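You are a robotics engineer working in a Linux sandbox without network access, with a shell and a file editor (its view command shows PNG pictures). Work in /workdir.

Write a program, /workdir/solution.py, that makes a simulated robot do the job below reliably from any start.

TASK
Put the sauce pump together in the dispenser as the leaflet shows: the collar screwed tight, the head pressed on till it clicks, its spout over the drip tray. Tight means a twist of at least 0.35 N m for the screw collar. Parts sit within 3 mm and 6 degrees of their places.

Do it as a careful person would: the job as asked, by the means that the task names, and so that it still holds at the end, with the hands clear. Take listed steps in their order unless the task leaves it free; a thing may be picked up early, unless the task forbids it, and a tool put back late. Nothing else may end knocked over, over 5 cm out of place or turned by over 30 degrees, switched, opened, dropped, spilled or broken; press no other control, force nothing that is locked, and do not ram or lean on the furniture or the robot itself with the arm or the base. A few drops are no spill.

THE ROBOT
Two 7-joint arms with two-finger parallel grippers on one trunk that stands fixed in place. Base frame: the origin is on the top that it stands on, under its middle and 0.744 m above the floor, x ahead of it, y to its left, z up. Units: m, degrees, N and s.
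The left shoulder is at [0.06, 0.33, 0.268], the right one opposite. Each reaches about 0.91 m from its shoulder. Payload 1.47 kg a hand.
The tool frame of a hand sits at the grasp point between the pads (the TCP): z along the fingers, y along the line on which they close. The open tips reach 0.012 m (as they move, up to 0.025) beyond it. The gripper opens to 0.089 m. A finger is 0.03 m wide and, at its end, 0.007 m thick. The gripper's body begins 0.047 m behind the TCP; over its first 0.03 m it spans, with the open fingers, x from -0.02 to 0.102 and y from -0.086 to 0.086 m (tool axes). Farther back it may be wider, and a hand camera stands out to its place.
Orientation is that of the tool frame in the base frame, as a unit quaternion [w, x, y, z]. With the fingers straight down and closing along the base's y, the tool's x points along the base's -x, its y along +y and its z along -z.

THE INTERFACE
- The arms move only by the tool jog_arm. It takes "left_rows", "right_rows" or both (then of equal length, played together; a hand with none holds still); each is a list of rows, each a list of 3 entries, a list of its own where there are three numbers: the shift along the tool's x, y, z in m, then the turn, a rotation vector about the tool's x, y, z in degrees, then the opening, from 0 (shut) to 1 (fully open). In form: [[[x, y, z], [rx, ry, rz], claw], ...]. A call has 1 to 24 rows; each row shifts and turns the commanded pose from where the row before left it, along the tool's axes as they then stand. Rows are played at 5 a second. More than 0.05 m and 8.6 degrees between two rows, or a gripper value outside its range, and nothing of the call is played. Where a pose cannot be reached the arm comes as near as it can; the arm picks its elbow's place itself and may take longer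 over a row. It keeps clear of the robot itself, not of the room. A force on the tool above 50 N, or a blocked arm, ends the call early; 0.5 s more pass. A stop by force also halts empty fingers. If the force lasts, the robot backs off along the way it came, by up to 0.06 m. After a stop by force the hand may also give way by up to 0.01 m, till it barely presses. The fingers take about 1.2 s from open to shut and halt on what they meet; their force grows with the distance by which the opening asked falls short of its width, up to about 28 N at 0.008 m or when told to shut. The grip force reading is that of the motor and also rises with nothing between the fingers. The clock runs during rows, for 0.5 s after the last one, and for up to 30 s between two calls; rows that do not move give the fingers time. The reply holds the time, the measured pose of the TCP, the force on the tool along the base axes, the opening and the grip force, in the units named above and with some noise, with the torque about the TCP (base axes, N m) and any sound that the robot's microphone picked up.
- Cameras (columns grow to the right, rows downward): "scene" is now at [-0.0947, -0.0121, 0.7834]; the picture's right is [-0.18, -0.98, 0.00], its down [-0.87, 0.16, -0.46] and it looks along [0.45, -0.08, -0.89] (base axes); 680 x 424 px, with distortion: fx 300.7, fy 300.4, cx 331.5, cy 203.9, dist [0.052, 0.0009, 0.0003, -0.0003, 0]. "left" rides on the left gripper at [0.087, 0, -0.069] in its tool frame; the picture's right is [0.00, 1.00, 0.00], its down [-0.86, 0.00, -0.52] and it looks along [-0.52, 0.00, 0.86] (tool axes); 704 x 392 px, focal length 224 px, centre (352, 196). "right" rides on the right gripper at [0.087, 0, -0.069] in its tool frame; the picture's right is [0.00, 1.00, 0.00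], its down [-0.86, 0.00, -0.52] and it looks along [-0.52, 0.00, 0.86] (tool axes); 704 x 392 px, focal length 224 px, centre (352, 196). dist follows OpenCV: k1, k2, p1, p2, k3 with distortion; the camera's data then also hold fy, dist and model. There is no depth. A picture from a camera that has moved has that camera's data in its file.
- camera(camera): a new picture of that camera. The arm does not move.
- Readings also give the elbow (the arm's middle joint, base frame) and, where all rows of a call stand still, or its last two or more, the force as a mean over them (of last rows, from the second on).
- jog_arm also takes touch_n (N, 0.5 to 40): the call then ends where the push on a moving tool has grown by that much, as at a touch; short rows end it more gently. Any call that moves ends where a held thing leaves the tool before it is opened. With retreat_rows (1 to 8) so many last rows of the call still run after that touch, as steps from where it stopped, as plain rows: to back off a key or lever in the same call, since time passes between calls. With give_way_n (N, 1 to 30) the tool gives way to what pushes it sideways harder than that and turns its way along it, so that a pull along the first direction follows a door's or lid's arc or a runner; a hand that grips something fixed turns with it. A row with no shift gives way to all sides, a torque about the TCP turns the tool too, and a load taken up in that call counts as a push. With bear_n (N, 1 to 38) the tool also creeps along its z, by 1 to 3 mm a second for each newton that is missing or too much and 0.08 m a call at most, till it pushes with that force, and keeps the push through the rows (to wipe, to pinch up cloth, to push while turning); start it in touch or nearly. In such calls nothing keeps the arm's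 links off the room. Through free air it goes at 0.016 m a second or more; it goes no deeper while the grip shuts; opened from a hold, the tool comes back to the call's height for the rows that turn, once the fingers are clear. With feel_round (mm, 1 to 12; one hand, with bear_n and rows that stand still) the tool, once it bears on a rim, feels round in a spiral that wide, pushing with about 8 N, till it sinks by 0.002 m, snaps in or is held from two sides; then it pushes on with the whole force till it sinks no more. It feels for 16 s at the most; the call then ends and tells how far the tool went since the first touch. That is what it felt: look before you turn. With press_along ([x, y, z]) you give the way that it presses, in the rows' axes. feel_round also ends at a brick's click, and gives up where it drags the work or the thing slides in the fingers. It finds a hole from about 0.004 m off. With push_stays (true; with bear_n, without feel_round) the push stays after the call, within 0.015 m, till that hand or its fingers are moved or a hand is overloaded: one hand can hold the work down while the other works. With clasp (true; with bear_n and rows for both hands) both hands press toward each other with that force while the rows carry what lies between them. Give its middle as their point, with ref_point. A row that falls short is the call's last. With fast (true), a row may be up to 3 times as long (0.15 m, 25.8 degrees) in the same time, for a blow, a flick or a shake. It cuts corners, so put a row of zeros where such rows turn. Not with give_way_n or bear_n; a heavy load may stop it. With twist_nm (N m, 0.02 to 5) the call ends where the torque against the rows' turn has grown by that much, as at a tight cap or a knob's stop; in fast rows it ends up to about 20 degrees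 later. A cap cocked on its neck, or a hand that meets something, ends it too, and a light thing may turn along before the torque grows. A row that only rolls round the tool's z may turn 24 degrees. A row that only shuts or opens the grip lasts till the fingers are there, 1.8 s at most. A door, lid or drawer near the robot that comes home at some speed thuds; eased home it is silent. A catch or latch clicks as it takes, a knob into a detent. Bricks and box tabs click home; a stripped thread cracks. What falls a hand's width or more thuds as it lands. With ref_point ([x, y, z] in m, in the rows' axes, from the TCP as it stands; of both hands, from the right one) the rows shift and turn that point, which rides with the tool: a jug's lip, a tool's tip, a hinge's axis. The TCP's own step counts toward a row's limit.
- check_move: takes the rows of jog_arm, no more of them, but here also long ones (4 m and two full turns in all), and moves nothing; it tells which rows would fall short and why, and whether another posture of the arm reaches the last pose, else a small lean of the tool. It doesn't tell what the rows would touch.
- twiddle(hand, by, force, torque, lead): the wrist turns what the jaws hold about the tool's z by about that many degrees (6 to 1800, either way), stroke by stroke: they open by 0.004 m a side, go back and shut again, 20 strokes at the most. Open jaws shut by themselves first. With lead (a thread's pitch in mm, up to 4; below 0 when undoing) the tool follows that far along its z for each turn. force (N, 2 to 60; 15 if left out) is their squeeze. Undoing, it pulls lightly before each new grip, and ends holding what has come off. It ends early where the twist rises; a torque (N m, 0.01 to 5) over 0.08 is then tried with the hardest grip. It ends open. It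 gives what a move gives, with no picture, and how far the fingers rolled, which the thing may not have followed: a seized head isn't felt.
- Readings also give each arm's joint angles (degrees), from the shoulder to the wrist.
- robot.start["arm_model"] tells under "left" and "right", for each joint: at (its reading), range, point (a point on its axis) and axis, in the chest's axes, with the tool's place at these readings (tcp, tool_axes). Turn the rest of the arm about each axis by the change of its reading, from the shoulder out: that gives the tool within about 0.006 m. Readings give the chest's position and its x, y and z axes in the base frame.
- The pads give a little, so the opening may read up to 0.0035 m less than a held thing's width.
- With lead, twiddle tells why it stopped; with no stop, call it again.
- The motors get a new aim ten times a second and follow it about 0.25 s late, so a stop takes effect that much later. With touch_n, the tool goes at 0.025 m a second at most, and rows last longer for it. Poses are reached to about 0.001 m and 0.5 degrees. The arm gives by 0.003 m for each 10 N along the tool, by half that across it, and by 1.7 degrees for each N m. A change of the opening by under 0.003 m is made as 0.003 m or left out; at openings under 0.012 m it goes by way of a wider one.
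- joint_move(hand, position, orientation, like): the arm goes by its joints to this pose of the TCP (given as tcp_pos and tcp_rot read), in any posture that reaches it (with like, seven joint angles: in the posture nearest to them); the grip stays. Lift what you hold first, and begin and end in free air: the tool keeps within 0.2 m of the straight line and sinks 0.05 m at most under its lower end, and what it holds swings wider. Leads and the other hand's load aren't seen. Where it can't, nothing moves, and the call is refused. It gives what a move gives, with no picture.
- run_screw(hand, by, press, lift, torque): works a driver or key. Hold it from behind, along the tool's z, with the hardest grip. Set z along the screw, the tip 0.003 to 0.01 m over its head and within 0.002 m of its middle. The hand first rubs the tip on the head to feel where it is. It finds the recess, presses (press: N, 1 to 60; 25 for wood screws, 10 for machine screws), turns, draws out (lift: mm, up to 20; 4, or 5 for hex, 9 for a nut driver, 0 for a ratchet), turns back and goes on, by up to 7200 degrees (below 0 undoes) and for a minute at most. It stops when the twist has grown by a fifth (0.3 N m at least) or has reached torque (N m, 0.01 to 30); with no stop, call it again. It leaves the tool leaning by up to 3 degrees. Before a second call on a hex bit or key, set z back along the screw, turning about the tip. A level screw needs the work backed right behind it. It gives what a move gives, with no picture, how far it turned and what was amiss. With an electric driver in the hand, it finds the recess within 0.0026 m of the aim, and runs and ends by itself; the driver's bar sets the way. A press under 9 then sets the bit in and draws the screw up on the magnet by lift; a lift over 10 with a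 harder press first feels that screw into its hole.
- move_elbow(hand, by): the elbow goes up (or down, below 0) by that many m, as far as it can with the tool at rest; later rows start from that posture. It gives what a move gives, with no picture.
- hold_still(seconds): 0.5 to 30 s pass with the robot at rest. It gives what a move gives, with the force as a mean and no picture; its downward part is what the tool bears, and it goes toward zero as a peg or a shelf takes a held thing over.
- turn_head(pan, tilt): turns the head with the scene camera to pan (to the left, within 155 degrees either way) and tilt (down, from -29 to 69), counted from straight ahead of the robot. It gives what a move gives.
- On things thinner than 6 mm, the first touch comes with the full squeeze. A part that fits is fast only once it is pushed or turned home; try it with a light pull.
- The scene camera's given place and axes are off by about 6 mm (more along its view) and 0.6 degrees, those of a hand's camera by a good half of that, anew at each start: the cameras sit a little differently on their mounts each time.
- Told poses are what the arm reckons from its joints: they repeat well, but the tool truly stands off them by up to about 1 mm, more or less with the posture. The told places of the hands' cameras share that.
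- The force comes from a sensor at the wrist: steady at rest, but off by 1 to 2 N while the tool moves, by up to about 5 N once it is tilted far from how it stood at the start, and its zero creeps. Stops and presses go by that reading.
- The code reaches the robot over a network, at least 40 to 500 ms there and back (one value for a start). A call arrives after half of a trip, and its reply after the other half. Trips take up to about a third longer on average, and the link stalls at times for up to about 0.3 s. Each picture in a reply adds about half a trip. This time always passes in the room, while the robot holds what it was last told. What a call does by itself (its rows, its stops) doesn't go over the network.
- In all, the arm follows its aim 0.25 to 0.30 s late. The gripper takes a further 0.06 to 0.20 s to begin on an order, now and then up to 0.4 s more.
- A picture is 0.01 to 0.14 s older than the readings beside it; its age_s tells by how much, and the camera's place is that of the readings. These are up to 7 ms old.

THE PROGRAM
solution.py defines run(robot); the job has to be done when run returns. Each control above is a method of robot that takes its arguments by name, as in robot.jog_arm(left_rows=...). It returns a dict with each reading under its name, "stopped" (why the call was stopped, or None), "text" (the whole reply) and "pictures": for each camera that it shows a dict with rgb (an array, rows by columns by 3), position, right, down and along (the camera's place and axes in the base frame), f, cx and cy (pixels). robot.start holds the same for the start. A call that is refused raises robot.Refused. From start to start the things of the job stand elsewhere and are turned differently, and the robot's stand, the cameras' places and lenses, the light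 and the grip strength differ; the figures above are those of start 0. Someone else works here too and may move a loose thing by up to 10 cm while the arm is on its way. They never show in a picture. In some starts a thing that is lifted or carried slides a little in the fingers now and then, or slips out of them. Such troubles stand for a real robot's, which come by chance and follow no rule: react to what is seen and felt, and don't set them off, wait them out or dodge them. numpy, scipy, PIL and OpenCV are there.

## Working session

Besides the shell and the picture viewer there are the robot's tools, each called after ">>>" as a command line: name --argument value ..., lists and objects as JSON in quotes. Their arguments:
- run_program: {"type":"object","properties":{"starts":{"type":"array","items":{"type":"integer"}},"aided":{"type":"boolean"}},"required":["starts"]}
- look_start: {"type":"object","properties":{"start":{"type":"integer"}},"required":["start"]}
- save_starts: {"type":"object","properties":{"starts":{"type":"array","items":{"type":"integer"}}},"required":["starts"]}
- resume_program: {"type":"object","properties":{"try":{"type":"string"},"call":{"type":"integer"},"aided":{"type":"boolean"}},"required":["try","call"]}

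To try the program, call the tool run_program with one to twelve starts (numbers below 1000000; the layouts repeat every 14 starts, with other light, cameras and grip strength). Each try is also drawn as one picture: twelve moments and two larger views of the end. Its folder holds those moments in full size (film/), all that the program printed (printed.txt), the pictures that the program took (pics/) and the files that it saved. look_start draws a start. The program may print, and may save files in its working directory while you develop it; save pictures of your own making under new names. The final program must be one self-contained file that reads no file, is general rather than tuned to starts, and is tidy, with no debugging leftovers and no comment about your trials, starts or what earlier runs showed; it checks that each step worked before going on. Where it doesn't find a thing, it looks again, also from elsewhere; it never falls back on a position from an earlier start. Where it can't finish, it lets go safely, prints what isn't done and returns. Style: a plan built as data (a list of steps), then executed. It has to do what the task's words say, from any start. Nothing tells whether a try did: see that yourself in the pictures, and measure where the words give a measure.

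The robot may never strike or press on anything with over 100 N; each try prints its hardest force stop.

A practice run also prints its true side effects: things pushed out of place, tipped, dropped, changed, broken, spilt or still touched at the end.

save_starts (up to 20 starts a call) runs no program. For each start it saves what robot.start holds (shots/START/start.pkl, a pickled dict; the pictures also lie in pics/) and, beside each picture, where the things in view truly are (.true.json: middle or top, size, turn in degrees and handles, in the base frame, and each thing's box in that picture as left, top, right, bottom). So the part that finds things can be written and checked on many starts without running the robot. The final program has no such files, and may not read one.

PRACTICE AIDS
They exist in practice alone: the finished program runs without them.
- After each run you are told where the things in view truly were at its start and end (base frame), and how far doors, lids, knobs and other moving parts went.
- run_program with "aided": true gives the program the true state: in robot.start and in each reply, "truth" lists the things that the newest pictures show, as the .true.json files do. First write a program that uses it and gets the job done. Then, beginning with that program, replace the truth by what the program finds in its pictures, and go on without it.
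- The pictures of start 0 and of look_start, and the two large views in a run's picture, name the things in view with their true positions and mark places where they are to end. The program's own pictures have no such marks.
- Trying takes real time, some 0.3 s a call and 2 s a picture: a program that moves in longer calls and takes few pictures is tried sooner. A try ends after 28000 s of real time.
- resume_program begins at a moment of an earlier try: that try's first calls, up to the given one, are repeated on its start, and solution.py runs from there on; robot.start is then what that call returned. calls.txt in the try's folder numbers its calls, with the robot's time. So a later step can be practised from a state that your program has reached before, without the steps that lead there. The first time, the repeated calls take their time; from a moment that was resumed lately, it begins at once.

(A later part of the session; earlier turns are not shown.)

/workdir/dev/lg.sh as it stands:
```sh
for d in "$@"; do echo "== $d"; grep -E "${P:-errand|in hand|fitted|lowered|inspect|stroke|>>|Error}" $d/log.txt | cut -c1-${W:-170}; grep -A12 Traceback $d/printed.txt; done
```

```bash
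cd /workdir && cat src/50_room.py src/60_motion.py
```

```text
# ---------------------------------------------------------------- the room

CAN = Shape("can", DISPENSER.solids[2:], DISPENSER.rims)
NEIGHBOURS_HEIGHT = 0.33
FURNITURE_BELIEF = 0.25


class Room:
    """What is known of the counter and of the things on it."""

    def __init__(self, dispenser, bases):
        self.dispenser = dispenser
        self.leaflet = self.stand = None
        self.footplates = [Thing(FOOTPLATE, shift(base)) for base in bases]
        self.loose = {}  # the parts on the counter
        self.fitted = {}  # the poses, in the dispenser's frame, of the parts that are in it
        self.lost = {}  # where parts that have gone missing were last
        self.views = []  # the close views taken so far

    @property
    def top(self):
        return self.dispenser.pose[2, 3] - 0.003

    @property
    def clutter(self):
        """How high above the counter a part may stand, seen or not."""
        return 0.008 + (PLUNGER if BARREL in self.fitted else BARREL).height

    @property
    def furniture(self):
        things = [self.dispenser, *self.footplates]
        things += [Thing(TENT, self.leaflet.pose)] if self.leaflet else []
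        return things + ([self.stand] if self.stand else [])

    @property
    def pump(self):
        return [Thing(shape, self.dispenser.pose @ pose) for shape, pose in self.fitted.items()]

    @property
    def things(self):
        return [*self.furniture, *self.pump, *self.loose.values()]

    def cells(self, step, border=0.0):
        """Points that cover the counter."""
        xs, ys = (span(low + border, high - border, step) for low, high in (DEPTH, LENGTH))
        return carry(self.dispenser.pose, grid(xs, ys, [-0.003]))

    def floor(self, point):
        """The height of what a small thing at this place would rest on."""
        heights = [self.top]
        for thing in self.furniture:
            for solid in thing.shape.solids:
                level = np.r_[thing.local(point)[:2], solid.middle[2]]
                if solid.colour == FLOOR and solid.distance(level) < 0:
                    heights.append(thing.pose[2, 3] + solid.corners[:, 2].max())
        return max(heights)

    def distance(self, points, skip=()):
        """Distance from the things, from the wall and from what may stand beyond the counter's ends."""
        x, y, z = np.moveaxis(self.dispenser.local(points), -1, 0)
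        beyond = np.maximum(LENGTH[1] + 0.05 - abs(y), z - NEIGHBOURS_HEIGHT)
        distances = [thing.distance(points) for thing in self.things if thing.shape not in skip]
        return np.min([x - DEPTH[0] - 0.012, beyond, *distances], axis=0)


def find_dispenser(view):
    """The best guess at the dispenser in a wide view, and its support."""
    tiles = [Thing(CAN, shift(place)) for place in grid(span(-.2, .9, .1), span(-.8, .8, .1), [0])]
    cans = [search([tile], [view], patch(0.048, 0.004)) for tile in tiles if view.shows(tile.middle)]
    fits = []
    for can, _ in sorted(cans, key=lambda entry: -entry[1])[:8]:
        turned = [Thing(DISPENSER, can.pose @ turn(Z, angle)) for angle in range(0, 360, 6)]
        dispenser, _ = search(turned, [view], patch(0.003, 0.003))
        dispenser = align(dispenser, [view], slack(.01, .01, .0003, rz=5))
        fits.append((dispenser, support(dispenser, [view])[0]))
    return max(fits, key=lambda entry: entry[1], default=(None, 0))


def find_leaflet(room, views):
    """The leaflet, as the pale card behind the dispenser, and its support."""
    behind = room.dispenser.pose @ shift((-0.28, 0, -0.003))
    turned = [Thing(LEAFLET, behind @ turn(Z, 90 + angle)) for angle in span(-40, 40, 2.5)]
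    offsets = grid(span(-.15, .15, .0075), span(-.24, .24, .0075), [0]) @ behind[:3, :3].T
    return refit(search(turned, views, offsets, pallor)[0], views, pallor)


def find_stand(room, views):
    """The drying stand, as the blue thing on the counter, and its support."""
    places, blue = room.cells(0.006) + 0.006 * Z, []
    for view in views:
        red, _, deep = np.log(view.rgb[view.index(places)] + 6.0).T
        shown = view.shows(places)
        blue.append(places[shown & (deep - red > 0.45) & (deep - np.median(deep[shown]) > 0.3)])
    blue = np.vstack(blue)
    if len(blue) < 50:
        return None, 0
    middle = np.r_[np.median(blue, axis=0)[:2], room.top]
    turned = [Thing(STAND, shift(middle) @ turn(Z, angle)) for angle in range(0, 360, 4)]
    return refit(search(turned, views, patch(0.06, 0.004))[0], views)


def refit(thing, views, measure=support):
    """A piece of furniture fitted to the views from near its pose, and its support."""
    turned = [Thing(thing.shape, thing.pose @ turn(Z, angle)) for angle in span(-3, 3, 1)]
    thing, _ = search(turned, views, patch(0.03, 0.003), measure)
    thing = align(thing, views, slack(.003, .003, .001, rz=1))
    return thing, measure(thing, views)[0]
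# ---------------------------------------------------------------- moving the hands

ROUTE_MARGIN = 0.02
JOINT_LEVERS = np.array([1, 1, 0.7, 0.7, 0.5, 0.4, 0.2])  # how much each joint sweeps


def sweep(one, other):
    return np.linalg.norm((one - other) * JOINT_LEVERS, axis=-1)


def between(one, other, step):
    return np.linspace(one, other, int(np.ceil(sweep(one, other) / step)) + 1)


def upright_postures(rolls):
    """A lattice of postures with the tool pointing down."""
    base, shoulder, elbow, roll = grid(span(-160, 160, 20), span(-50, 30, 20), span(50, 130, 20), rolls).T
    wrist = 180 - shoulder - elbow
    return np.c_[base, shoulder, 0 * base, elbow, 0 * base, wrist, roll][wrist < 150]


class Hand(Arm):
    """One arm with its gripper and camera."""

    def __init__(self, rig, name):
        start = rig.reply
        super().__init__(start["arm_model"][name], np.array(start["chest position"]))
        self.rig, self.name = rig, name
        self.claw = min(1.0, self.width / FULL_OPENING)
        self.load = None  # the part that is held, in the tool frame
        self.errand = None  # the errand on which it was taken
        self.grip = 0.0  # the opening at which it was gripped
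        self.perch = self.pose[:3, 3]  # where the hand last was in free air
        self.mount = Mount(inverse(self.pose) @ told_pose(start["pictures"][name]))
        self.shunned = []  # postures that the arm could not be brought to
        self.lookouts = np.zeros((0, 7))  # postures for looking at the counter

    def reading(self, key):
        return np.array(self.rig.reply[f"{self.name}_{key}"], float)

    @property
    def posture(self):
        return self.reading("joint angles")

    @property
    def width(self):
        return float(self.reading("gripper_width"))

    @property
    def pose(self):
        rotation = Rotation.from_quat(np.roll(self.reading("tcp_rot"), -1))
        return frame(rotation.as_matrix(), self.reading("tcp_pos"))

    @property
    def bulk(self):
        return self.balls(self.posture, self.width)[0]

    @property
    def other(self):
        return next(hand for hand in self.rig.hands if hand is not self)

    def room_to_spare(self, postures, width, load=None, level=None, alone=False):
        """For each posture and ball, the gap beyond its margin to the nearest obstacle.

        Given a level, the hand has to stay that far above the counter.  Alone, the other
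        arm is taken to have made way.
        """
        room = self.rig.room
        carried = filling(load.shape) if load else np.zeros((0, 4))
        if load:
            carried[:, :3] = carry(load.pose, carried[:, :3])
        balls, links, margins = self.balls(postures, width, carried)
        gap = room.distance(balls[..., :3]) - balls[..., 3]
        height = balls[..., 2] - balls[..., 3] - room.top
        if level is None:
            height[:, margins <= FINGER_MARGIN] = 1
        height[:, links > 3] -= level or 0
        robot = np.vstack([MAST_BALLS, HEAD_BALL, self.other.column if alone else self.other.bulk])
        robot[robot[:, 2] > 0.2, 3] += 0.012  # the robot itself refuses to come nearer
        gap = np.minimum.reduce([gap, height, gaps(balls, robot)])
        for far, near in ((links == TOOL, links <= 3), ((links > 4) & (links < TOOL), links <= 2)):
            gap[:, far] = np.minimum(gap[:, far], gaps(balls[:, far], balls[:, near]))
        return (gap - margins)[:, links > 1]

    def cost(self, postures, width, **conditions):
        """How awkward and how cramped postures are; infinite where they would touch."""
        spare = self.room_to_spare(postures, width, alone=True, **conditions)
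        cramp = np.sqrt(np.exp(-np.maximum(spare, 0) / 0.005).sum(1))
        cost = self.strain(postures) + cramp + 5 * self.misgiving(postures)
        return np.where(spare.min(1) > 0, cost, np.inf)

    def misgiving(self, postures):
        """How near postures are to those that have failed."""
        return sum((np.exp(-sweep(postures, failed) / 15) for failed in self.shunned),
                   np.zeros(len(postures)))

    def approaches(self, poses, lift, width):
        """For each tool pose, the cost of coming down the lift to it, and the posture to start in."""
        postures, which = self.postures(poses)
        costs = np.zeros(len(which))
        for share in (0, 0.2, 0.5, 1):
            if len(which):
                postures, reached = self.solve(shift(share * lift) @ poses[which], postures, rounds=5)
                costs += np.where(reached, self.cost(postures, width), np.inf) / 4
                postures, which, costs = (a[np.isfinite(costs)] for a in (postures, which, costs))
        best, starts = np.full(len(poses), np.inf), np.zeros((len(poses), 7))
        order = np.argsort(-costs)
        best[which[order]], starts[which[order]] = costs[order], postures[order]
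        return best, starts

    def route(self, goal):
        """Postures that lead to the goal with straight, free ways between them."""
        ends = np.array([self.posture, goal])
        level = 0.07 if self.load else self.rig.room.clutter

        def spare(postures):
            return self.room_to_spare(postures, self.width, self.load, level).min(1)

        def free(postures):
            allowed = at_ends - 0.003 + 0.0004 * sweep(postures[:, None], ends)
            return spare(postures) >= np.minimum(allowed.min(1), ROUTE_MARGIN)

        def passable(one, other):
            return free(between(one, other, 2)).all()

        at_ends = spare(ends)
        if passable(*ends):
            return [goal]
        steps = grid((-.08, 0, .08), (-.08, 0, .08), (0.03, 0.1, 0.2))
        nearby = [self.solve(shift(steps) @ self.tool(end), np.tile(end, (len(steps), 1)))[0]
                  for end in ends]
        nodes = np.vstack([*nearby, upright_postures(np.r_[ends[:, 6], -120, 0, 120])])
        nodes = nodes[np.isfinite(self.strain(nodes)) & (self.misgiving(nodes) < 0.5)]
        nodes = np.vstack([ends, nodes[free(nodes)]])
        lengths = sweep(nodes[:, None], nodes) + 5
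        close = lengths <= np.sort(lengths)[:, min(30, len(nodes) - 1), None]
        close[:2] = True
        lengths *= close | close.T
        proven = set()
        for _ in range(400):
            total, before = dijkstra(lengths ** 1.3, indices=1, return_predecessors=True)
            if not np.isfinite(total[0]):
                break
            path = [0]
            while path[-1] != 1:
                path.append(before[path[-1]])
            for a, b in set(zip(path, path[1:])) - proven:
                if not passable(nodes[a], nodes[b]):
                    lengths[a, b] = lengths[b, a] = 0
                    break
                proven.add((a, b))
            else:
                for k in reversed(range(1, len(path) - 1)):
                    if passable(nodes[path[k - 1]], nodes[path[k + 1]]):
                        del path[k]
                return nodes[path[1:]]
        self.shunned.append(goal)
        raise Setback(f"there is no free way for the {self.name} arm")

    def act(self, control, **arguments):
        """Works a control; tells why it stopped early, if it did, and notices a lost load."""
        stopped = self.rig.call(control, **arguments)
        if control == "joint_move":
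            self.perch = self.pose[:3, 3]
        if self.load and ("left the tool" in (stopped or "") or self.width < 0.6 * self.grip - 0.002):
            lost, self.load = self.load.moved(self.pose), None
            self.rig.room.lost[lost.shape] = lost.middle
            log("   lost at", lost.middle, stopped, self.width)  #dbg
            raise Setback(f"the {lost.shape.name} has slipped out of the fingers")
        return stopped

    def back_off(self):
        """Goes back up to where the hand last was in free air."""
        way = self.perch - self.pose[:3, 3]
        if way[2] > 0.008:
            self.glide(shift(way if np.linalg.norm(way[:2]) > 0.015 else way * Z) @ self.pose)

    def travel(self, goal):
        """Goes to a posture through free air."""
        self.back_off()
        for corner in self.route(goal):
            for posture in between(self.posture, corner, 40)[1:]:
                pose = self.tool(posture)
                quaternion = np.roll(Rotation.from_matrix(pose[:3, :3]).as_quat(), 1)
                stopped = self.act("joint_move", hand=self.name, position=pose[:3, 3].tolist(),
                                   orientation=quaternion.tolist(), like=posture.tolist())
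                log("   travel", self.name, posture.round(), (self.posture - posture).round(1), stopped)  #dbg
                if stopped:
                    self.shunned.append(posture)
                    raise Setback(f"the {self.name} arm was stopped on its way: {stopped}")

    def make_way(self, postures, width):
        """Moves aside, if need be, for the other arm to go through the given postures."""
        other = self.other
        self.back_off()
        way = np.vstack([between(a, b, 15) for a, b in zip([other.posture, *postures], postures)])
        ends = np.vstack(other.balls(postures, width)[0])
        taken = np.vstack([*other.balls(way, width)[0], ends, ends - (0, 0, 0.06, 0)])
        taken = taken[np.unique(np.rint(taken / 0.03), axis=0, return_index=True)[1]]
        options = np.vstack([self.posture, upright_postures([np.clip(self.posture[6], -140, 140)])])
        options = options[np.r_[True, np.isfinite(self.strain(options[1:]))]]
        balls, links, _ = self.balls(options, self.width)
        apart = np.array([gaps(entry[links > 0], taken) for entry in balls])
        spare = self.room_to_spare(options, self.width, level=0.25).min(1)
        cost = np.exp(-np.maximum(apart, -0.02) / 0.025).sum(1) + 0.01 * sweep(options, self.posture)
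        cost[1:] += np.where(spare[1:] > ROUTE_MARGIN, 0.5, np.inf)
        tried = set()
        for choice in np.argsort(cost):
            if choice == 0:
                return
            if options[choice, 0] // 60 not in tried:
                tried.add(options[choice, 0] // 60)
                try:
                    return self.travel(options[choice])
                except Setback as setback:
                    print(f"Parking the {self.name} arm: {setback}.")

    def visit(self, *postures):
        """Goes to the first of the postures, once the other arm has made way for all of them."""
        self.back_off()
        self.other.make_way(np.array(postures), self.width)
        self.travel(postures[0])

    def play(self, motions, **stops):
        """Moves the tool by steps given in its own frame; tells why it stopped early, if it did."""
        rows = [[motion[:3, 3].tolist(),
                 Rotation.from_matrix(motion[:3, :3]).as_rotvec(degrees=True).tolist(), self.claw]
                for motion in motions]
        for first in range(0, len(rows), 24):
            stopped = self.act("jog_arm", **{f"{self.name}_rows": rows[first:first + 24]}, **stops)
            if stopped:
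                return stopped
        return None

    def glide(self, goal, pace=0.025, **stops):
        """Moves the tool in a straight line, by pace a row; tells why it stopped early, if it did."""
        motion = inverse(self.pose) @ goal
        step = np.r_[motion[:3, 3], Rotation.from_matrix(motion[:3, :3]).as_rotvec()]
        count = int(max(np.linalg.norm(step[:3]) / pace, np.linalg.norm(step[3:]) / 0.1)) + 1
        poses = [twist(step * k / count) for k in range(count + 1)]
        stopped = self.play([inverse(a) @ b for a, b in zip(poses, poses[1:])], **stops)
        log("   glide", (step[:3] * 1000).round(1), "off", ((self.pose - goal)[:3, 3] * 1000).round(1), Rotation.from_matrix(self.pose[:3, :3] @ goal[:3, :3].T).as_rotvec(degrees=True).round(1), "F", self.reading("force"), "q", self.posture.round(), (stopped or "")[:60], self.rig.reply.get("heard", ""))  #dbg
        return stopped

    def rise(self, height, pace=0.025):
        return self.glide(shift(height * Z) @ self.pose, pace)

    def open_to(self, width):
        """Sets the opening, letting go of any load; at none the fingers grip."""
        self.claw, self.load = min(1.0, width / FULL_OPENING), None
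        self.play([np.eye(4)])

    def blinds(self, posture):
        """The balls of the robot that may block the hand's camera in a posture."""
        balls = np.vstack([MAST_BALLS, self.other.bulk, self.balls(posture, self.width)[0]])
        balls[:, 3] += np.where(balls[:, 3] > 0.005, 0.006, 0.0007)
        eye = (self.tool(posture) @ self.mount.pose)[:3, 3]
        return balls[np.linalg.norm(balls[:, :3] - eye, axis=1) > 0.045]

    def look(self):
        """A picture from the hand's camera, once the arm is at rest."""
        self.play([np.eye(4)])
        reply = self.rig.robot.camera(camera=self.name)
        view = View(reply["pictures"][self.name], self.pose, self.mount, self.blinds(self.posture),
                    self.width)
        record(self, view, reply)  #dbg
        return view


class Rig:
    """The robot, its last reply, and what it has learnt of the room."""

    def __init__(self, robot):
        self.robot, self.reply = robot, robot.start
        self.hands = [Hand(self, name) for name in ("left", "right")]
        self.room = None
        self.clicked = False  # whether something was heard to snap home

    def call(self, control, **arguments):
        """Works a control; tells why it stopped early, if it did."""
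        try:
            self.reply = getattr(self.robot, control)(**arguments)
        except self.robot.Refused as refusal:
            return f"refused: {refusal}"
        if self.reply.get("heard"): log("   HEARD", self.reply["heard"])  #dbg
        self.clicked |= any(sound in str(self.reply.get("heard")) for sound in ("snap", "click"))
        return self.reply["stopped"]

    def overview(self):
        """A picture from the scene camera."""
        picture = self.robot.camera(camera="scene")["pictures"]["scene"]
        balls = np.vstack([MAST_BALLS[MAST_BALLS[:, 2] < 0.6], *(hand.bulk for hand in self.hands)])
        return View(picture, told_pose(picture), Mount(np.eye(4)), balls + (0, 0, 0, 0.008))
```

```bash
cd /workdir && cat src/70_errands.py src/72_finding.py
```

```text
# ---------------------------------------------------------------- choosing grasps

FINGER_PLAY = 0.014  # how much wider than a part the fingers come down
SPINS = span(0, 345, 15)
TILTS = np.array([0, 10, 20, 30, 45, 60])  # of the fingers against a part's axis
LIFT = 0.1
EASY = 4  # an errand that costs less is not worth bettering


@dataclass(frozen=True)
class Part:
    """How a part is held and where it goes.  Heights are above the dispenser's plate."""
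    shape: Shape
    width: float  # where it is gripped
    depth: float  # how far the fingertips go below its top
    entry: float  # the height of its foot where it meets the pump
    engaged: float  # the height of its foot below which it has surely gone in
    seat: float  # the height of its foot when it is in place
    ledge: float  # the height of what is then under the fingertips
    tilt: float  # how far the fingers may slant when they put it in

    @property
    def opening(self):
        return self.width + FINGER_PLAY

    def seated(self, room, rise=0.0):
        return Thing(self.shape, room.dispenser.pose @ shift((self.seat + rise) * Z))

    def grasp(self, spin, tilt, lying=False):
        """The tool's pose in the part's frame, and how far the fingertips stay above its foot."""
        side, angle = (1 if tilt >= 0 else -1), np.radians(abs(tilt))
        aside, depth = min(0.015 * np.cos(angle), 0.002 / max(np.tan(angle), 1e-6)), self.depth
        if lying:
            depth -= 0.0025 * (self.shape is HEAD)  # one finger has to stop short of the spout
            more = max(-0.005, 0.03 * np.cos(angle) - self.width / 2 + 0.0015) - aside
            aside, depth = aside + more, depth + max(more, 0) * np.tan(angle)
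        corner = shift((side * aside, 0, self.shape.height - depth))
        pad = shift((side * 0.015, 0, -fingertip(self.width)))
        return turn(Z, spin) @ corner @ DOWN @ turn(Y, tilt) @ pad, self.shape.height - depth


@dataclass
class Errand:
    """One hand's way of taking a part from where it is to a place."""
    cost: float
    hand: Hand
    thing: Thing
    grasp: np.ndarray  # the tool in the part's frame
    lift: np.ndarray  # from the grasp to where the hand hovers
    departure: np.ndarray  # the posture in which it hovers there
    place: np.ndarray  # the part's pose where it is let go
    arrival: np.ndarray  # the posture in which it hovers over that


def way_out(room, thing):
    """The lift, as upright as may be, on which a part keeps clear of what is round it."""
    balls = filling(thing.shape)
    balls[:, :3] = carry(thing.pose, balls[:, :3])
    robot = np.vstack([MAST_BALLS, *(plate.pose[:, 3] * (1, 1, 0, 0) + capsule(*LINKS[0][1:])
                                     for plate in room.footplates)])
    lifts = patch(0.04, 0.02) + LIFT * Z
    path = balls + np.pad(lifts[:, None, None] * span(0.1, 1, 0.1)[:, None, None], [(0, 0)] * 3 + [(0, 1)])
    gap = np.minimum(room.distance(path[..., :3], [thing.shape]) - path[..., 3], gaps(path, robot))
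    cost = np.exp(-gap.min(2) / 0.004).sum(1) + 20 * np.linalg.norm(lifts[:, :2], axis=1)
    return lifts[cost.argmin()]


def blindness(hand, thing, poses):
    """The share of a part that other things hide from the camera of a hand in each pose."""
    others = [other for other in hand.rig.room.things if other.shape is not thing.shape
              and other.distance(thing.middle[None])[0] < 0.11]
    points = carry(thing.pose, thing.shape.corners[::7])
    eyes = np.repeat((poses @ hand.mount.pose)[:, :3, 3], len(points), axis=0)
    hidden = np.zeros(len(eyes), bool)
    for other in others:
        hidden |= other.hides(np.tile(points, (len(poses), 1)), eyes)
    return hidden.reshape(len(poses), -1).mean(1)


def takings(hand, part, thing, tilt):
    """The ways for a hand to take the part with the fingers at a tilt, as errands with no end yet."""
    lying = lean(thing.pose) > 45
    if lying:
        spins = [heading(-thing.pose[2]) + (180 if tilt > 0 else 0)] if abs(tilt) >= 30 else []
    else:
        spins = SPINS if part.shape is not HEAD else (-20, 0, 20, 160, 180, 200)
    if len(spins) == 0:
        return []
    grasps = np.array([part.grasp(spin, tilt, lying)[0] for spin in spins])
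    lift = way_out(hand.rig.room, thing)
    costs, departures = hand.approaches(thing.pose @ grasps, lift, part.opening)
    slant = 180 - lean(thing.pose @ grasps[0])
    costs += 3 * blindness(hand, thing, shift(0.03 * Z) @ thing.pose @ grasps) + (slant / 25) ** 2
    return [Errand(cost + 0.002 * sweep(departure, hand.posture), hand, thing, grasp, lift, departure,
                   None, None)
            for cost, grasp, departure in zip(costs, grasps, departures) if np.isfinite(cost)]


def completed(errands, part, places, rise):
    """The best of the errands (of one hand and tilt) when they end at one of the places."""
    if not errands:
        return None
    hand, grasps = errands[0].hand, np.array([errand.grasp for errand in errands])
    if part.shape is HEAD or lean(places[0]) > 45:
        places = np.array([[place] * len(errands) for place in places])
        poses = places @ grasps
    else:
        poses = (places[:, None] @ turn(Z, SPINS) @ grasps[0]).reshape(-1, 1, 4, 4)
        places = poses @ inverse(grasps)
    costs, arrivals = hand.approaches(poses.reshape(-1, 4, 4), rise * Z, part.opening)
    arrivals = np.broadcast_to(arrivals.reshape(*poses.shape[:2], 7), (*places.shape[:2], 7))
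    costs = (costs.reshape(poses.shape[:2]) + [errand.cost for errand in errands]
             + 0.002 * sweep(arrivals, np.array([errand.departure for errand in errands])))
    best = np.unravel_index(costs.argmin(), costs.shape)
    if not np.isfinite(costs[best]):
        return None
    return replace(errands[best[1]], cost=costs[best], place=places[best], arrival=arrivals[best])


def either_way(thing):
    """The thing; if it lies and its ends are alike, also the same thing end for end."""
    if lean(thing.pose) < 45 or thing.shape not in (SPRING, RING):
        return [thing]
    return [thing, Thing(thing.shape, thing.pose @ shift(thing.shape.height * Z) @ turn(X, 180))]


def cheapest(errands):
    return min(filter(None, errands), key=lambda errand: errand.cost, default=None)


def best_errand(rig, part, thing, ending, steepest):
    """The cheapest errand for a part, steeper tilts being tried only while they may pay."""
    best = None
    for tilt in sorted({*TILTS, *-TILTS}, key=abs):
        if abs(tilt) > steepest or (best and best.cost < EASY + (tilt / 12) ** 2):
            break
        places, rise = ending(part.grasp(0, tilt, lean(thing.pose) > 45)[1])
        best = cheapest([best, *(completed(takings(hand, part, variant, tilt), part, places, rise)
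                                 for hand in rig.hands for variant in either_way(thing))])
    return best


def errand_to_pump(rig, part, thing):
    """The best way to take the part straight to the dispenser, if there is one."""
    def ending(free_length):
        foot = max(part.seat, part.ledge + 0.0025 - free_length)
        return part.seated(rig.room, foot - part.seat).pose[None], part.entry + 0.03 - foot

    return best_errand(rig, part, thing, ending, part.tilt)


def errand_to_spot(rig, part, thing, spot):
    """The best way to stand the part upright on a spot, if there is one."""
    places = shift(spot) @ turn(Z, span(0, 315, 45) if part.shape is HEAD else [0])
    return best_errand(rig, part, thing, lambda _: (places, LIFT), 60)


def free_spots(rig, thing):
    """Some roomy spots on the counter, those that both hands reach well first."""
    spots = rig.room.cells(0.05, border=0.08)
    raised = np.c_[spots + 0.06 * Z, np.zeros(len(spots))]
    robot = np.vstack([MAST_BALLS, *(hand.column for hand in rig.hands)])
    free = np.minimum(rig.room.distance(spots + 0.01 * Z, [thing.shape]), gaps(raised, robot) - 0.04)
    spots = spots[free > 0.06]
    costs = np.linalg.norm(spots - 0.38 * X, axis=1) + 0.4 * np.linalg.norm(spots - thing.middle, axis=1)
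    return spots[np.argsort(costs)[:24:3]]


def errand_to_stand(rig, part, thing):
    """A way to stand the part up where it can be taken to the dispenser, if there is one."""
    best = None
    for spot in free_spots(rig, thing):
        errand = errand_to_spot(rig, part, thing, spot)
        if errand and errand_to_pump(rig, part, Thing(part.shape, errand.place)):
            best = cheapest([best, errand])
            if best.cost < EASY:
                break
    return best


def errand_to_lay(rig, part, thing):
    """A way to lay a lying part down where it can be taken by its end, if there is one."""
    holds = list(itertools.product(span(part.depth, 0.036, 0.006), either_way(thing), (90, -90)))
    ways = [[errand for depth, variant, tilt in holds
             for errand in takings(hand, replace(part, depth=depth), variant, tilt)]
            for hand in rig.hands if lean(thing.pose) > 45]
    for spot, angle in itertools.product(free_spots(rig, thing), range(0, 360, 72)) if any(ways) else ():
        laid = settled(rig.room, thing.moved(shift(spot) @ turn(Z, angle) @ shift(-thing.middle)))
        onward = errand_to_pump(rig, part, laid) or errand_to_spot(rig, part, laid, spot)
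        if onward and onward.cost < 1.6 * EASY:
            errand = cheapest(completed(way, part, laid.pose[None], LIFT) for way in ways)
            if errand:
                return errand
    return None


def errand_to_clear(rig, part, thing):
    """A way to take a close neighbour out of the part's way, if there is one."""
    others = [other for other in rig.room.loose.values() if other.shape is not part.shape]
    for other in sorted(others, key=lambda other: other.distance(thing.middle[None])[0]):
        if other.distance(thing.middle[None])[0] < 0.06:
            job = rig, PARTS[other.shape], other
            errand = errand_to_stand(*job) or errand_to_lay(*job)
            if errand:
                return errand
    return None


PARTS = {part.shape: part for part in (
    Part(BARREL, width=.0384, depth=.011, entry=.11, engaged=.022, seat=.0175, ledge=.11, tilt=60),
    Part(BALL, width=.014, depth=.0115, entry=.1245, engaged=.13, seat=.049, ledge=.1245, tilt=45),
    Part(SPRING, width=.022, depth=.012, entry=.1245, engaged=.112, seat=.064, ledge=.1245, tilt=60),
    Part(PLUNGER, width=.012, depth=.028, entry=.1245, engaged=.1225, seat=.106, ledge=.1245, tilt=30),
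    Part(COLLAR, width=.0507, depth=.014, entry=.1715, engaged=.111, seat=.1, ledge=.0945, tilt=20),
    Part(RING, width=.0243, depth=.011, entry=.1715, engaged=.131, seat=.128, ledge=.128, tilt=45),
    Part(HEAD, width=.0359, depth=.012, entry=.1715, engaged=.174, seat=.16, ledge=.142, tilt=20))}
# ---------------------------------------------------------------- finding the parts

TILE = 0.03
CAP = Shape("head without its spout", HEAD.solids[:2])
# The least likeness that is believed; the parts that are surest to tell come first.
BELIEF = {RING: .27, HEAD: .25, COLLAR: .33, BARREL: .28, PLUNGER: .29, SPRING: .37, BALL: .37}
UPRIGHT = (0, 0)
# How else each part may come to rest: how far it then leans, and toward which of its sides.
FALLEN = {HEAD: ((82, 82), (82, -82), (180, 0)), RING: ((90, 0),), COLLAR: ((90, 0), (180, 0)),
          BARREL: ((86.3, 0),), PLUNGER: ((97.7, 0),), SPRING: ((90, 0),), BALL: ()}


def likeness(thing, views, offsets=IN_PLACE):
    """How well the views bear out a part, shifted by each offset."""
    if thing.shape is SPRING:
        return sparkle(thing, views, offsets, 0.8)
    edges = support(thing, views, offsets, 0.6)
    if thing.shape is BALL:
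        return sparkle(thing, views, offsets, 0.8) * np.minimum(0.5 + 2 * edges, 1)
    if thing.shape in (RING, HEAD, CAP):
        return edges * np.minimum(verdure(thing, views, offsets) / 0.5, 1)
    return edges


def facing(views, point, count=4):
    """The views that show a place best."""
    def distance(view):
        return np.linalg.norm(point - view.eye)

    around = point + patch(0.015, 0.005)
    views = sorted((view for view in views if view.shows(around).sum() > 4), key=distance)
    return [view for view in views[:count] if distance(view) < min(0.52, distance(views[0]) + 0.12)]


def in_plain_sight(thing, view, distance):
    """Whether the view shows nearly all of the thing from no farther than the distance."""
    return (np.linalg.norm(thing.middle - view.eye) < distance
            and view.shows(view.outline(thing)[0]).mean() > 0.75)


def stirred_tiles(room, views, height):
    """The tiles of the counter over which the views agree on something at a height, surest first."""
    cells = room.cells(0.006, border=0.02) + (height + 0.003) * Z
    votes = np.zeros((2, len(cells)))
    for view in views:
        reach = min(0.015 * view.focal[0] / (view.eye[2] - cells[0, 2]), 30)
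        stir, shown = view.read(view.stir(reach), cells)
        weight = shown * sharpness(np.linalg.norm(cells - view.eye, axis=1))
        votes += [weight * stir, weight]
    votes = votes[0] / (votes[1] + 0.1) - 0.4
    tiles, which = np.unique(np.rint(cells[votes > 0, :2] / TILE), axis=0, return_inverse=True)
    tiles = tiles[np.argsort(-np.bincount(which.ravel(), votes[votes > 0] ** 2))]
    return np.c_[tiles * TILE, np.full(len(tiles), room.top)]


def settled(room, thing):
    """The part set down on the floor under it."""
    return thing.moved(shift((room.floor(thing.middle) - thing.corners[:, 2].min()) * Z))


def swivelled(thing, angles):
    """The thing turned by each angle about the upright through its middle."""
    return [thing.moved(shift(thing.middle) @ turn(Z, angle) @ shift(-thing.middle)) for angle in angles]


def pinned(room, thing, views, reach=0.004):
    """A part fitted to the views from near its pose, and its likeness."""
    views = facing(views, thing.middle + thing.shape.height / 2 * Z)
    turns = [0] if lean(thing.pose) < 5 and thing.shape is not HEAD else span(-12, 12, 4)
    for step in (reach / 4, 0.0004):
        things = [settled(room, turned) for turned in swivelled(thing, turns)]
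        thing, _ = search(things, views, patch(4 * step, step), likeness)
        turns = turns[::2] / 4 if len(turns) > 1 else turns
    if thing.shape not in (BALL, SPRING):
        thing = align(thing, views, slack(.001, .001, .0003, rz=2), reaches=(2, 1.5, 1.5))
    return thing, likeness(thing, views)[0]


def resting(shape, rest):
    """A part about the origin in a way of resting; the head, for a start, without its spout."""
    model, (slope, side) = CAP if shape is HEAD else shape, rest
    return Thing(model, turn(Y, slope) @ turn(Z, -side) @ shift(-model.height / 2 * Z))


def spotted(room, shape, rest, views, tiles):
    """The best pose on the tiles for a part in a way of resting, and its likeness."""
    headings = range(0, 180 if shape in (RING, SPRING) else 360, 15) if rest[0] % 180 else [0]
    found = [(None, 0)]
    for tile in tiles:
        thing = settled(room, resting(shape, rest).moved(shift(tile)))
        near = facing(views, thing.middle + np.ptp(thing.corners[:, 2]) / 2 * Z, 3)
        found.append(search(swivelled(thing, headings), near, patch(TILE / 2, 0.003), likeness))
    found.sort(key=lambda entry: -entry[1])
    for k, (thing, score) in enumerate(found[:3]):
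        if score > 0.5 * BELIEF[shape]:
            if shape is HEAD:
                spouts = swivelled(Thing(HEAD, thing.pose), range(0, 360, 5))
                thing, _ = search(spouts, facing(views, thing.middle), patch(0.002, 0.002))
            found[k] = pinned(room, thing, views)
    return max(found[:3], key=lambda entry: entry[1])


def sought(room, shape, rests, views):
    """The best pose anywhere in the views for a part in one of the ways of resting, and its likeness."""
    found = [(None, 0)]
    for rest in rests:
        tiles = stirred_tiles(room, views, np.ptp(resting(shape, rest).corners[:, 2]) - 0.003)
        found.append(spotted(room, shape, rest, views, tiles if rest == UPRIGHT else tiles[:12]))
    thing, score = max(found, key=lambda entry: entry[1])
    if score > BELIEF[shape] and UPRIGHT in rests:
        for rest in FALLEN[shape]:
            other, rival = spotted(room, shape, rest, views, [thing.middle])
            if rival > 1.1 * score:
                thing, score = other, rival
    return thing, score


def blank_out(room, views, sparing=None):
    """Blanks out in the views all that is known, but for the part that is spared."""
    things = [*room.things, Thing(FITTINGS, room.dispenser.pose)]
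    for view in views:
        view.cover([thing for thing in things if not sparing or thing.shape is not sparing.shape],
                   sparing=sparing)


def recognise(room, views, shapes):
    """Searches the views for those parts: notes the ones that are sure, and guesses at the rest."""
    guesses = {}
    for fallen, shape in itertools.product((False, True), BELIEF):
        if shape in shapes and shape not in room.loose:
            blank_out(room, views)
            thing, score = sought(room, shape, FALLEN[shape] if fallen else [UPRIGHT], views)
            log("   sought", shape.name, thing and int(lean(thing.pose)), round(score, 2), thing and thing.middle)  #dbg
            if score > 0.75 * BELIEF[shape]:
                guesses.setdefault(shape, thing)
            if score > BELIEF[shape]:
                blank_out(room, views, thing)
                reach = 0.32 * (score / BELIEF[shape]) ** 0.5
                witnesses = sum(in_plain_sight(thing, view, reach) for view in facing(views, thing.middle))
                if witnesses >= (1 if lean(thing.pose) < 45 else 2):
                    room.loose[shape] = thing
    return [thing for shape, thing in guesses.items() if shape not in room.loose]


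def review(room, views, target):
    """Fits the target part to new views, and seeks it and its neighbours where the last view lacks them."""
    for shape, thing in list(room.loose.items()):
        blank_out(room, views, thing)
        if shape is target or in_plain_sight(thing, views[-1], 0.25):
            fitted, _ = pinned(room, thing, views)
            score = likeness(fitted, views[-1:])[0]
            log("   review", shape.name, round(score, 2), ((fitted.middle - thing.middle) * 1000).round(1), wrong(fitted))  #dbg
            if score < (0.75 if shape is target else 0.5) * BELIEF[shape]:
                room.lost[shape] = room.loose.pop(shape).middle
                recognise(room, views[-1:], {shape})
            elif shape is target:
                room.loose[shape] = fitted
```

View /workdir/v/a.png

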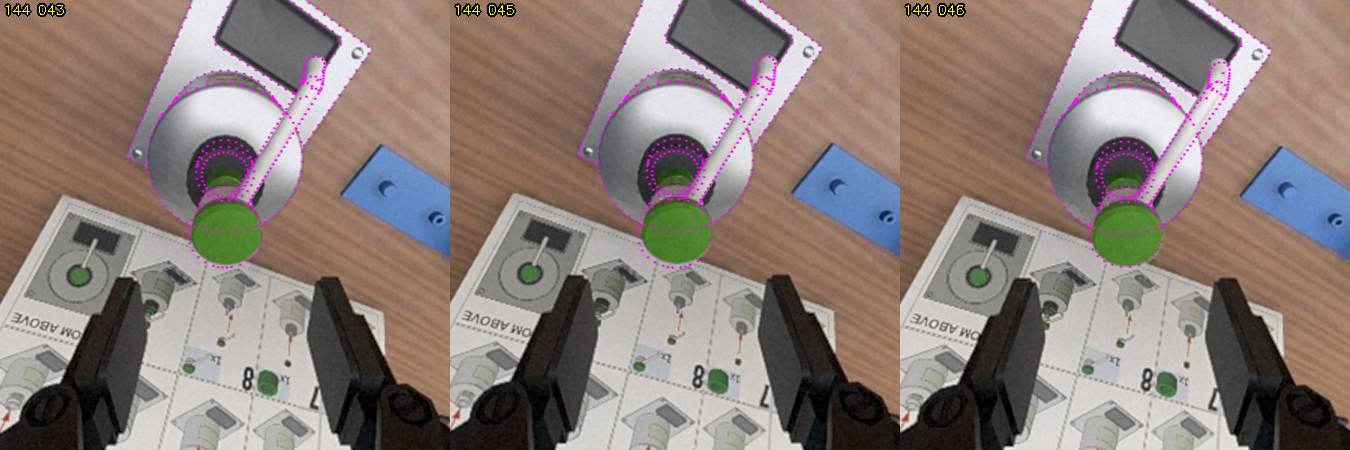

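```bash
cd /workdir && P="inspect|>>|HEARD|DONE" W=200 bash dev/lg.sh runs/024_start144 runs/024_start145; cat src/40_body.py
```

```text
== runs/024_start144
DONE find the dispenser t=0
DONE calibrate the hand cameras t=38
DONE find the parts t=69
   inspect barrel 0.6 ([0.0, 0.0, -0.0], [-0.0, -0.0, 0.0]) ('err', [-1.0, -1.2, -0.5], 'lean 0.0/0', '')
DONE put the barrel into the dispenser's neck t=104
   inspect ball 0.34 ('err', [-1.1, -0.5, -1.0], 'lean 0.0/142', '')
DONE drop the ball into the barrel t=134
   inspect spring 0.46 ('err', [-0.1, -0.4, -0.9], 'lean 0.0/0', '')
DONE put the spring into the barrel t=165
   inspect plunger 0.37 ([-0.0, 0.0, -3.0], [0.0, -0.0, -0.0]) ('err', [2.0, -2.0, -2.7], 'lean 0.0/0', '')
DONE push the plunger into the barrel t=208
   inspect collar 0.39 ([0.0, 0.0, 6.5], [0.0, 0.0, -0.0]) ('err', [0.5, -0.9, -1.0], 'lean 0.0/0', '')
DONE set the collar on the neck t=235
   inspect collar 0.48 ([-0.0, -0.0, -0.5], [-0.0, 0.0, -0.0]) ('err', [-0.1, -0.8, 0.4], 'lean 0.0/0', '')
DONE screw the collar tight t=327
   inspect portion ring 0.44 ([-0.0, -0.0, -1.0], [0.0, 0.0, -0.0]) ('err', [0.5, -0.8, -0.4], 'lean 0.0/0', '')
DONE slide the portion ring onto the stem t=358
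   HEARD snap
   inspect head 0.38 ([0.0, 0.0, 4.5], [0.0, 0.0, 2.0]) ('err', [1.4, -2.3, 5.3], 'lean 0.0/1', 'yaw 0')
   inspect head 0.35 ([0.0, 0.0, 5.5], [-0.0, -0.0, 2.0]) ('err', [1.8, -1.8, 6.1], 'lean 0.0/1', 'yaw 0')
>> Trying to press the head on till it clicks: the head is not home.
   inspect head 0.36 ([0.0, 0.0, 2.5], [-0.0, 0.0, -0.0]) ('err', [0.7, -1.6, 3.1], 'lean 0.0/1', 'yaw -2')
DONE press the head on till it clicks t=411
DONE point the spout over the drip tray t=411
DONE take the hands clear t=413
>> The pump is put together.
== runs/024_start145
DONE find the dispenser t=0
DONE calibrate the hand cameras t=42
DONE find the parts t=71
   inspect barrel 0.49 ([0.0, -0.0, -1.0], [0.0, 0.0, -0.0]) ('err', [-0.4, -0.9, -0.7], 'lean 0.0/0', '')
DONE put the barrel into the dispenser's neck t=114
   inspect ball 0.64 ('err', [0.2, -1.3, -0.1], 'lean 0.0/115', '')
DONE drop the ball into the barrel t=148
   inspect spring 0.51 ('err', [-2.1, -0.1, -1.3], 'lean 0.0/0', '')
DONE put the spring into the barrel t=178
>> Parking the left arm: the left arm was stopped on its way: refused: it found no way there; nothing moved.
   inspect plunger 0.31 ([0.0, -0.0, -2.0], [-0.0, -0.0, -0.0]) ('err', [0.4, -0.9, -2.4], 'lean 0.0/0', '')
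DONE push the plunger into the barrel t=228
   inspect collar 0.37 ([-0.0, 0.0, 6.0], [0.0, 0.0, 0.0]) ('err', [-0.8, -0.7, -1.6], 'lean 0.0/0', '')
DONE set the collar on the neck t=268
   inspect collar 0.42 ([-0.0, -0.0, -1.0], [0.0, 0.0, -0.0]) ('err', [-0.1, -0.6, -0.8], 'lean 0.0/0', '')
DONE screw the collar tight t=364
   inspect portion ring 0.41 ([0.0, -0.0, -1.0], [-0.0, -0.0, 0.0]) ('err', [0.5, -0.4, -1.0], 'lean 0.0/0', '')
DONE slide the portion ring onto the stem t=405
   HEARD snap
   inspect head 0.48 ([-0.0, 0.0, 0.0], [0.0, -0.0, -0.0]) ('err', [2.6, -1.5, -0.7], 'lean 0.0/1', 'yaw 0')
DONE press the head on till it clicks t=447
DONE point the spout over the drip tray t=447
DONE take the hands clear t=450
>> The pump is put together.
# ---------------------------------------------------------------- the robot's body

# Capsules in mm.  Links: (link, end, end, radius) of the right arm stretched upward.
LINKS = (
    (0, (0, 0, 10), (0, 0, 150), 48), (0, (-50, 0, 45), (-85, 0, 45), 25),
    (1, (0, 0, 160), (0, -8, 240), 47), (1, (0, -22, 268), (0, 35, 268), 52),
    (2, (0, 78, 268), (0, 78, 375), 48), (2, (0, 60, 385), (0, 0, 390), 48),
    (2, (0, 0, 400), (0, 0, 450), 46), (3, (0, 0, 450), (52, 30, 550), 46),
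    (3, (52, 35, 561), (52, -15, 561), 46), (4, (52, -58, 561), (0, -50, 615), 44),
    (4, (-15, -50, 630), (-25, 5, 640), 46), (4, (-25, 0, 640), (-25, 0, 745), 46),
    (5, (-25, -10, 760), (-25, -55, 820), 32), (5, (-25, -55, 830), (-25, -50, 903), 38),
    (6, (-25, -20, 903), (-25, 20, 903), 44), (6, (-25, 0, 903), (-101, 0, 905), 45),
    (6, (-101, 0, 895), (-101, 0, 965), 44))
# The gripper with its camera, in the tool frame.
GRIPPER = (
    ((0, 0, -170), (0, 0, -150), 40), ((0, 48, -165), (0, 48, -165), 12),
    ((0, -48, -165), (0, -48, -165), 12), ((0, -14, -125), (0, 14, -125), 40),
    ((0, -22, -92), (0, 22, -92), 31), ((0, -30, -67), (0, 30, -67), 23),
    ((-36, 0, -92), (-36, 0, -108), 20), ((88, -4, -80), (88, 4, -80), 19),
    ((35, 0, -122), (80, 0, -87), 9))
MAST = (((0, 0, 10), (0, 0, 65), 50), ((35, 0, 120), (-70, 0, 120), 35),
        ((-10, 0, 130), (-150, 0, 740), 25))
HEAD_BALL = (-0.14, 0, 0.78, 0.12)
TOOL = 7
LINK_MARGIN, GRIPPER_MARGIN, FINGER_MARGIN = 0.012, 0.006, 0.0005
ELBOW_SWINGS = (0, -30, 30, -60, 60)


def capsule(one, other, radius):
    """Balls (x, y, z, radius in m) that fill a capsule given in mm."""
    count = int(np.ceil(np.linalg.norm(np.subtract(one, other)) / (0.8 * radius))) + 1
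    return np.c_[np.linspace(one, other, count), np.full(count, radius)] / 1000


def finger_balls(width):
    """Balls that fill both fingers and their linkage, in the tool frame."""
    y, z = 500 * width, 1000 * fingertip(width)
    plate = grid(np.linspace(-11, 11, 4), [y + 4], np.linspace(z - 36, z - 4, 5), [4]) / 1000
    back = grid((-6, 6), [y + 8], (z - 24, z - 33), [7]) / 1000
    knuckles = np.linspace((0, y + 12, z - 48, 14), (0, y + 30, z - 78, 14), 4) / 1000
    one = np.vstack([plate, back, knuckles, (0, y / 2000 + 0.035, -0.08, 0.014)])
    return np.vstack([one, one * (1, -1, 1, 1)])


def filling(shape):
    """Balls that fill a part, in its own frame."""
    balls = []
    for solid in shape.solids:
        low, high = solid.corners.min(0), solid.corners.max(0)
        radius = (high - low).min() / 2
        counts = np.ceil((high - low) / radius - 1.01).astype(int)
        balls.append(grid(*map(np.linspace, low + radius, high - radius, counts), [radius]))
    return np.vstack(balls)


def gaps(balls, others):
    """For each ball, the gap to the nearest of the others."""
    a, b = balls[..., :3].astype(np.float32), others[..., :3].astype(np.float32)
    square = a @ np.swapaxes(-2 * b, -1, -2)
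    square += (a * a).sum(-1)[..., None] + 1e-6
    square += (b * b).sum(-1)[..., None, :]
    distance = np.sqrt(square, out=square)
    distance -= others[..., None, :, 3]
    return distance.min(-1) - balls[..., 3]


MAST_BALLS = np.vstack([capsule(*entry) for entry in MAST])
GRIPPER_BALLS = np.vstack([capsule(*entry) for entry in GRIPPER])


class Arm:
    """Kinematics and bulk of one arm.  Postures are rows of seven joint angles."""

    def __init__(self, model, chest):
        self.limits = np.array(model["range"], float)
        self.axes, self.points, undo = [], [], np.eye(4)
        for axis, point, angle in zip(unit(np.array(model["axis"])), model["point"] + chest,
                                      model["at"]):
            self.axes.append(undo[:3, :3] @ axis)
            self.points.append(carry(undo, point[None])[0])
            undo = undo @ shift(point) @ turn(axis, -angle) @ shift(-point)
        self.axes, self.points = np.array(self.axes), np.array(self.points)
        axes = Rotation.from_matrix(np.transpose(model["tool_axes"])).as_matrix()
        self.stretched = undo @ frame(axes, model["tcp"] + chest)
        self.base = self.points[0] * (1, 1, 0)
        mirror = (1, -np.sign(self.base[1]), 1, 1)
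        capsules = [capsule(*entry[1:]) * mirror + np.r_[self.base, 0] for entry in LINKS]
        self.link_balls = np.vstack(capsules)
        self.link_of = np.repeat([entry[0] for entry in LINKS], [len(c) for c in capsules])
        self.column = np.vstack([capsule((0, 0, 10), (0, 0, 240), 50), (0, 0, 0.28, 0.068)])
        self.column[:, :3] += self.base

    def frames(self, postures):
        """How each link has moved from the stretched posture; last, the tool's pose."""
        frames = [np.broadcast_to(np.eye(4), postures.shape[:-1] + (4, 4))]
        for joint, (axis, point) in enumerate(zip(self.axes, self.points)):
            motion = turn(axis, postures[..., joint])
            motion[..., :3, 3] = point - motion[..., :3, :3] @ point
            frames.append(frames[-1] @ motion)
        frames[TOOL] = frames[TOOL] @ self.stretched
        return np.stack(frames, -3)

    def tool(self, postures):
        return self.frames(postures)[..., TOOL, :, :]

    def balls(self, postures, width, load=np.zeros((0, 4))):
        """The arm's balls in each posture, and each ball's link and safety margin."""
        groups = (self.link_balls, GRIPPER_BALLS, finger_balls(width), load)
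        balls = np.vstack(groups)
        links = np.r_[self.link_of, [TOOL] * (len(balls) - len(self.link_of))]
        margins = np.repeat((LINK_MARGIN, GRIPPER_MARGIN, FINGER_MARGIN, 0), list(map(len, groups)))
        frames = self.frames(postures)
        placed = np.tile(balls, postures.shape[:-1] + (1, 1))
        for link in range(1, TOOL + 1):
            placed[..., links == link, :3] = carry(frames[..., link, :, :], balls[links == link, :3])
        return placed, links, margins

    def solve(self, goals, postures, freedom=np.ones(7), rounds=8):
        """Postures near the given ones that put the tool at the goals, and which are usable."""
        for _ in range(rounds):
            frames = self.frames(postures)
            tool, rotations = frames[:, TOOL], frames[:, :TOOL, :3, :3]
            axes = np.einsum("njab,jb->nja", rotations, self.axes)
            points = np.einsum("njab,jb->nja", rotations, self.points) + frames[:, :TOOL, :3, 3]
            slope = np.concatenate([np.cross(axes, tool[:, None, :3, 3] - points), 0.2 * axes], 2)
            slope *= freedom[:, None]
            turned = Rotation.from_matrix(goals[:, :3, :3] @ tool[:, :3, :3].transpose(0, 2, 1))
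            error = np.c_[goals[:, :3, 3] - tool[:, :3, 3], 0.2 * turned.as_rotvec()]
            miss = np.linalg.norm(error, axis=1)
            damping = (1e-5 + 0.1 * miss ** 2)[:, None, None] * np.eye(6)
            step = slope @ np.linalg.solve(slope.transpose(0, 2, 1) @ slope + damping, error[..., None])
            postures = postures + np.degrees(step[..., 0]) * freedom
        return postures, miss < 5e-4

    def postures(self, goals, swings=ELBOW_SWINGS):
        """Elbow-up postures for the goals, one for each swing, and the goal each one is for."""
        which = np.repeat(np.arange(len(goals)), len(swings))
        goals, swing = goals[which], np.tile(swings, len(goals))
        wrist = goals[:, :3, 3] - 0.2465 * goals[:, :3, 2] - self.base
        reach, way = np.hypot(wrist[:, 0], wrist[:, 1]), self.axes[0, 2]
        shoulder = np.interp(reach, (0.15, 0.7), (-45, 45))
        elbow = np.interp(reach, (0.15, 0.7), (150, 55))
        seeds = np.c_[way * (heading(wrist) + swing), shoulder, -way * swing, elbow, 0 * swing,
                      180 - shoulder - elbow, 0 * swing]
        roll = heading((inverse(self.tool(seeds)) @ goals)[:, :3, 0])
        seeds[:, 6] = roll * (self.axes[6] @ self.stretched[:3, 2])
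        postures, reached = self.solve(goals, seeds, np.array([1, 1, 0.05, 1, 1, 1, 1]), 16)
        postures = wrap(postures)
        usable = reached & np.isfinite(self.strain(postures))
        return postures[usable], which[usable]

    def strain(self, postures):
        """The cost of awkward postures; infinite near a joint's end, stretched or wrist-locked."""
        room = np.minimum(postures - self.limits[:, 0], self.limits[:, 1] - postures).min(-1)
        room = np.minimum.reduce([room - 14, postures[..., 3] - 30, abs(postures[..., 5]) - 10])
        cost = np.exp(-np.maximum(room, 0) / 12) + (abs(postures[..., [2, 4]]).sum(-1) / 120) ** 2
        return np.where(room > 0, cost, np.inf)
```

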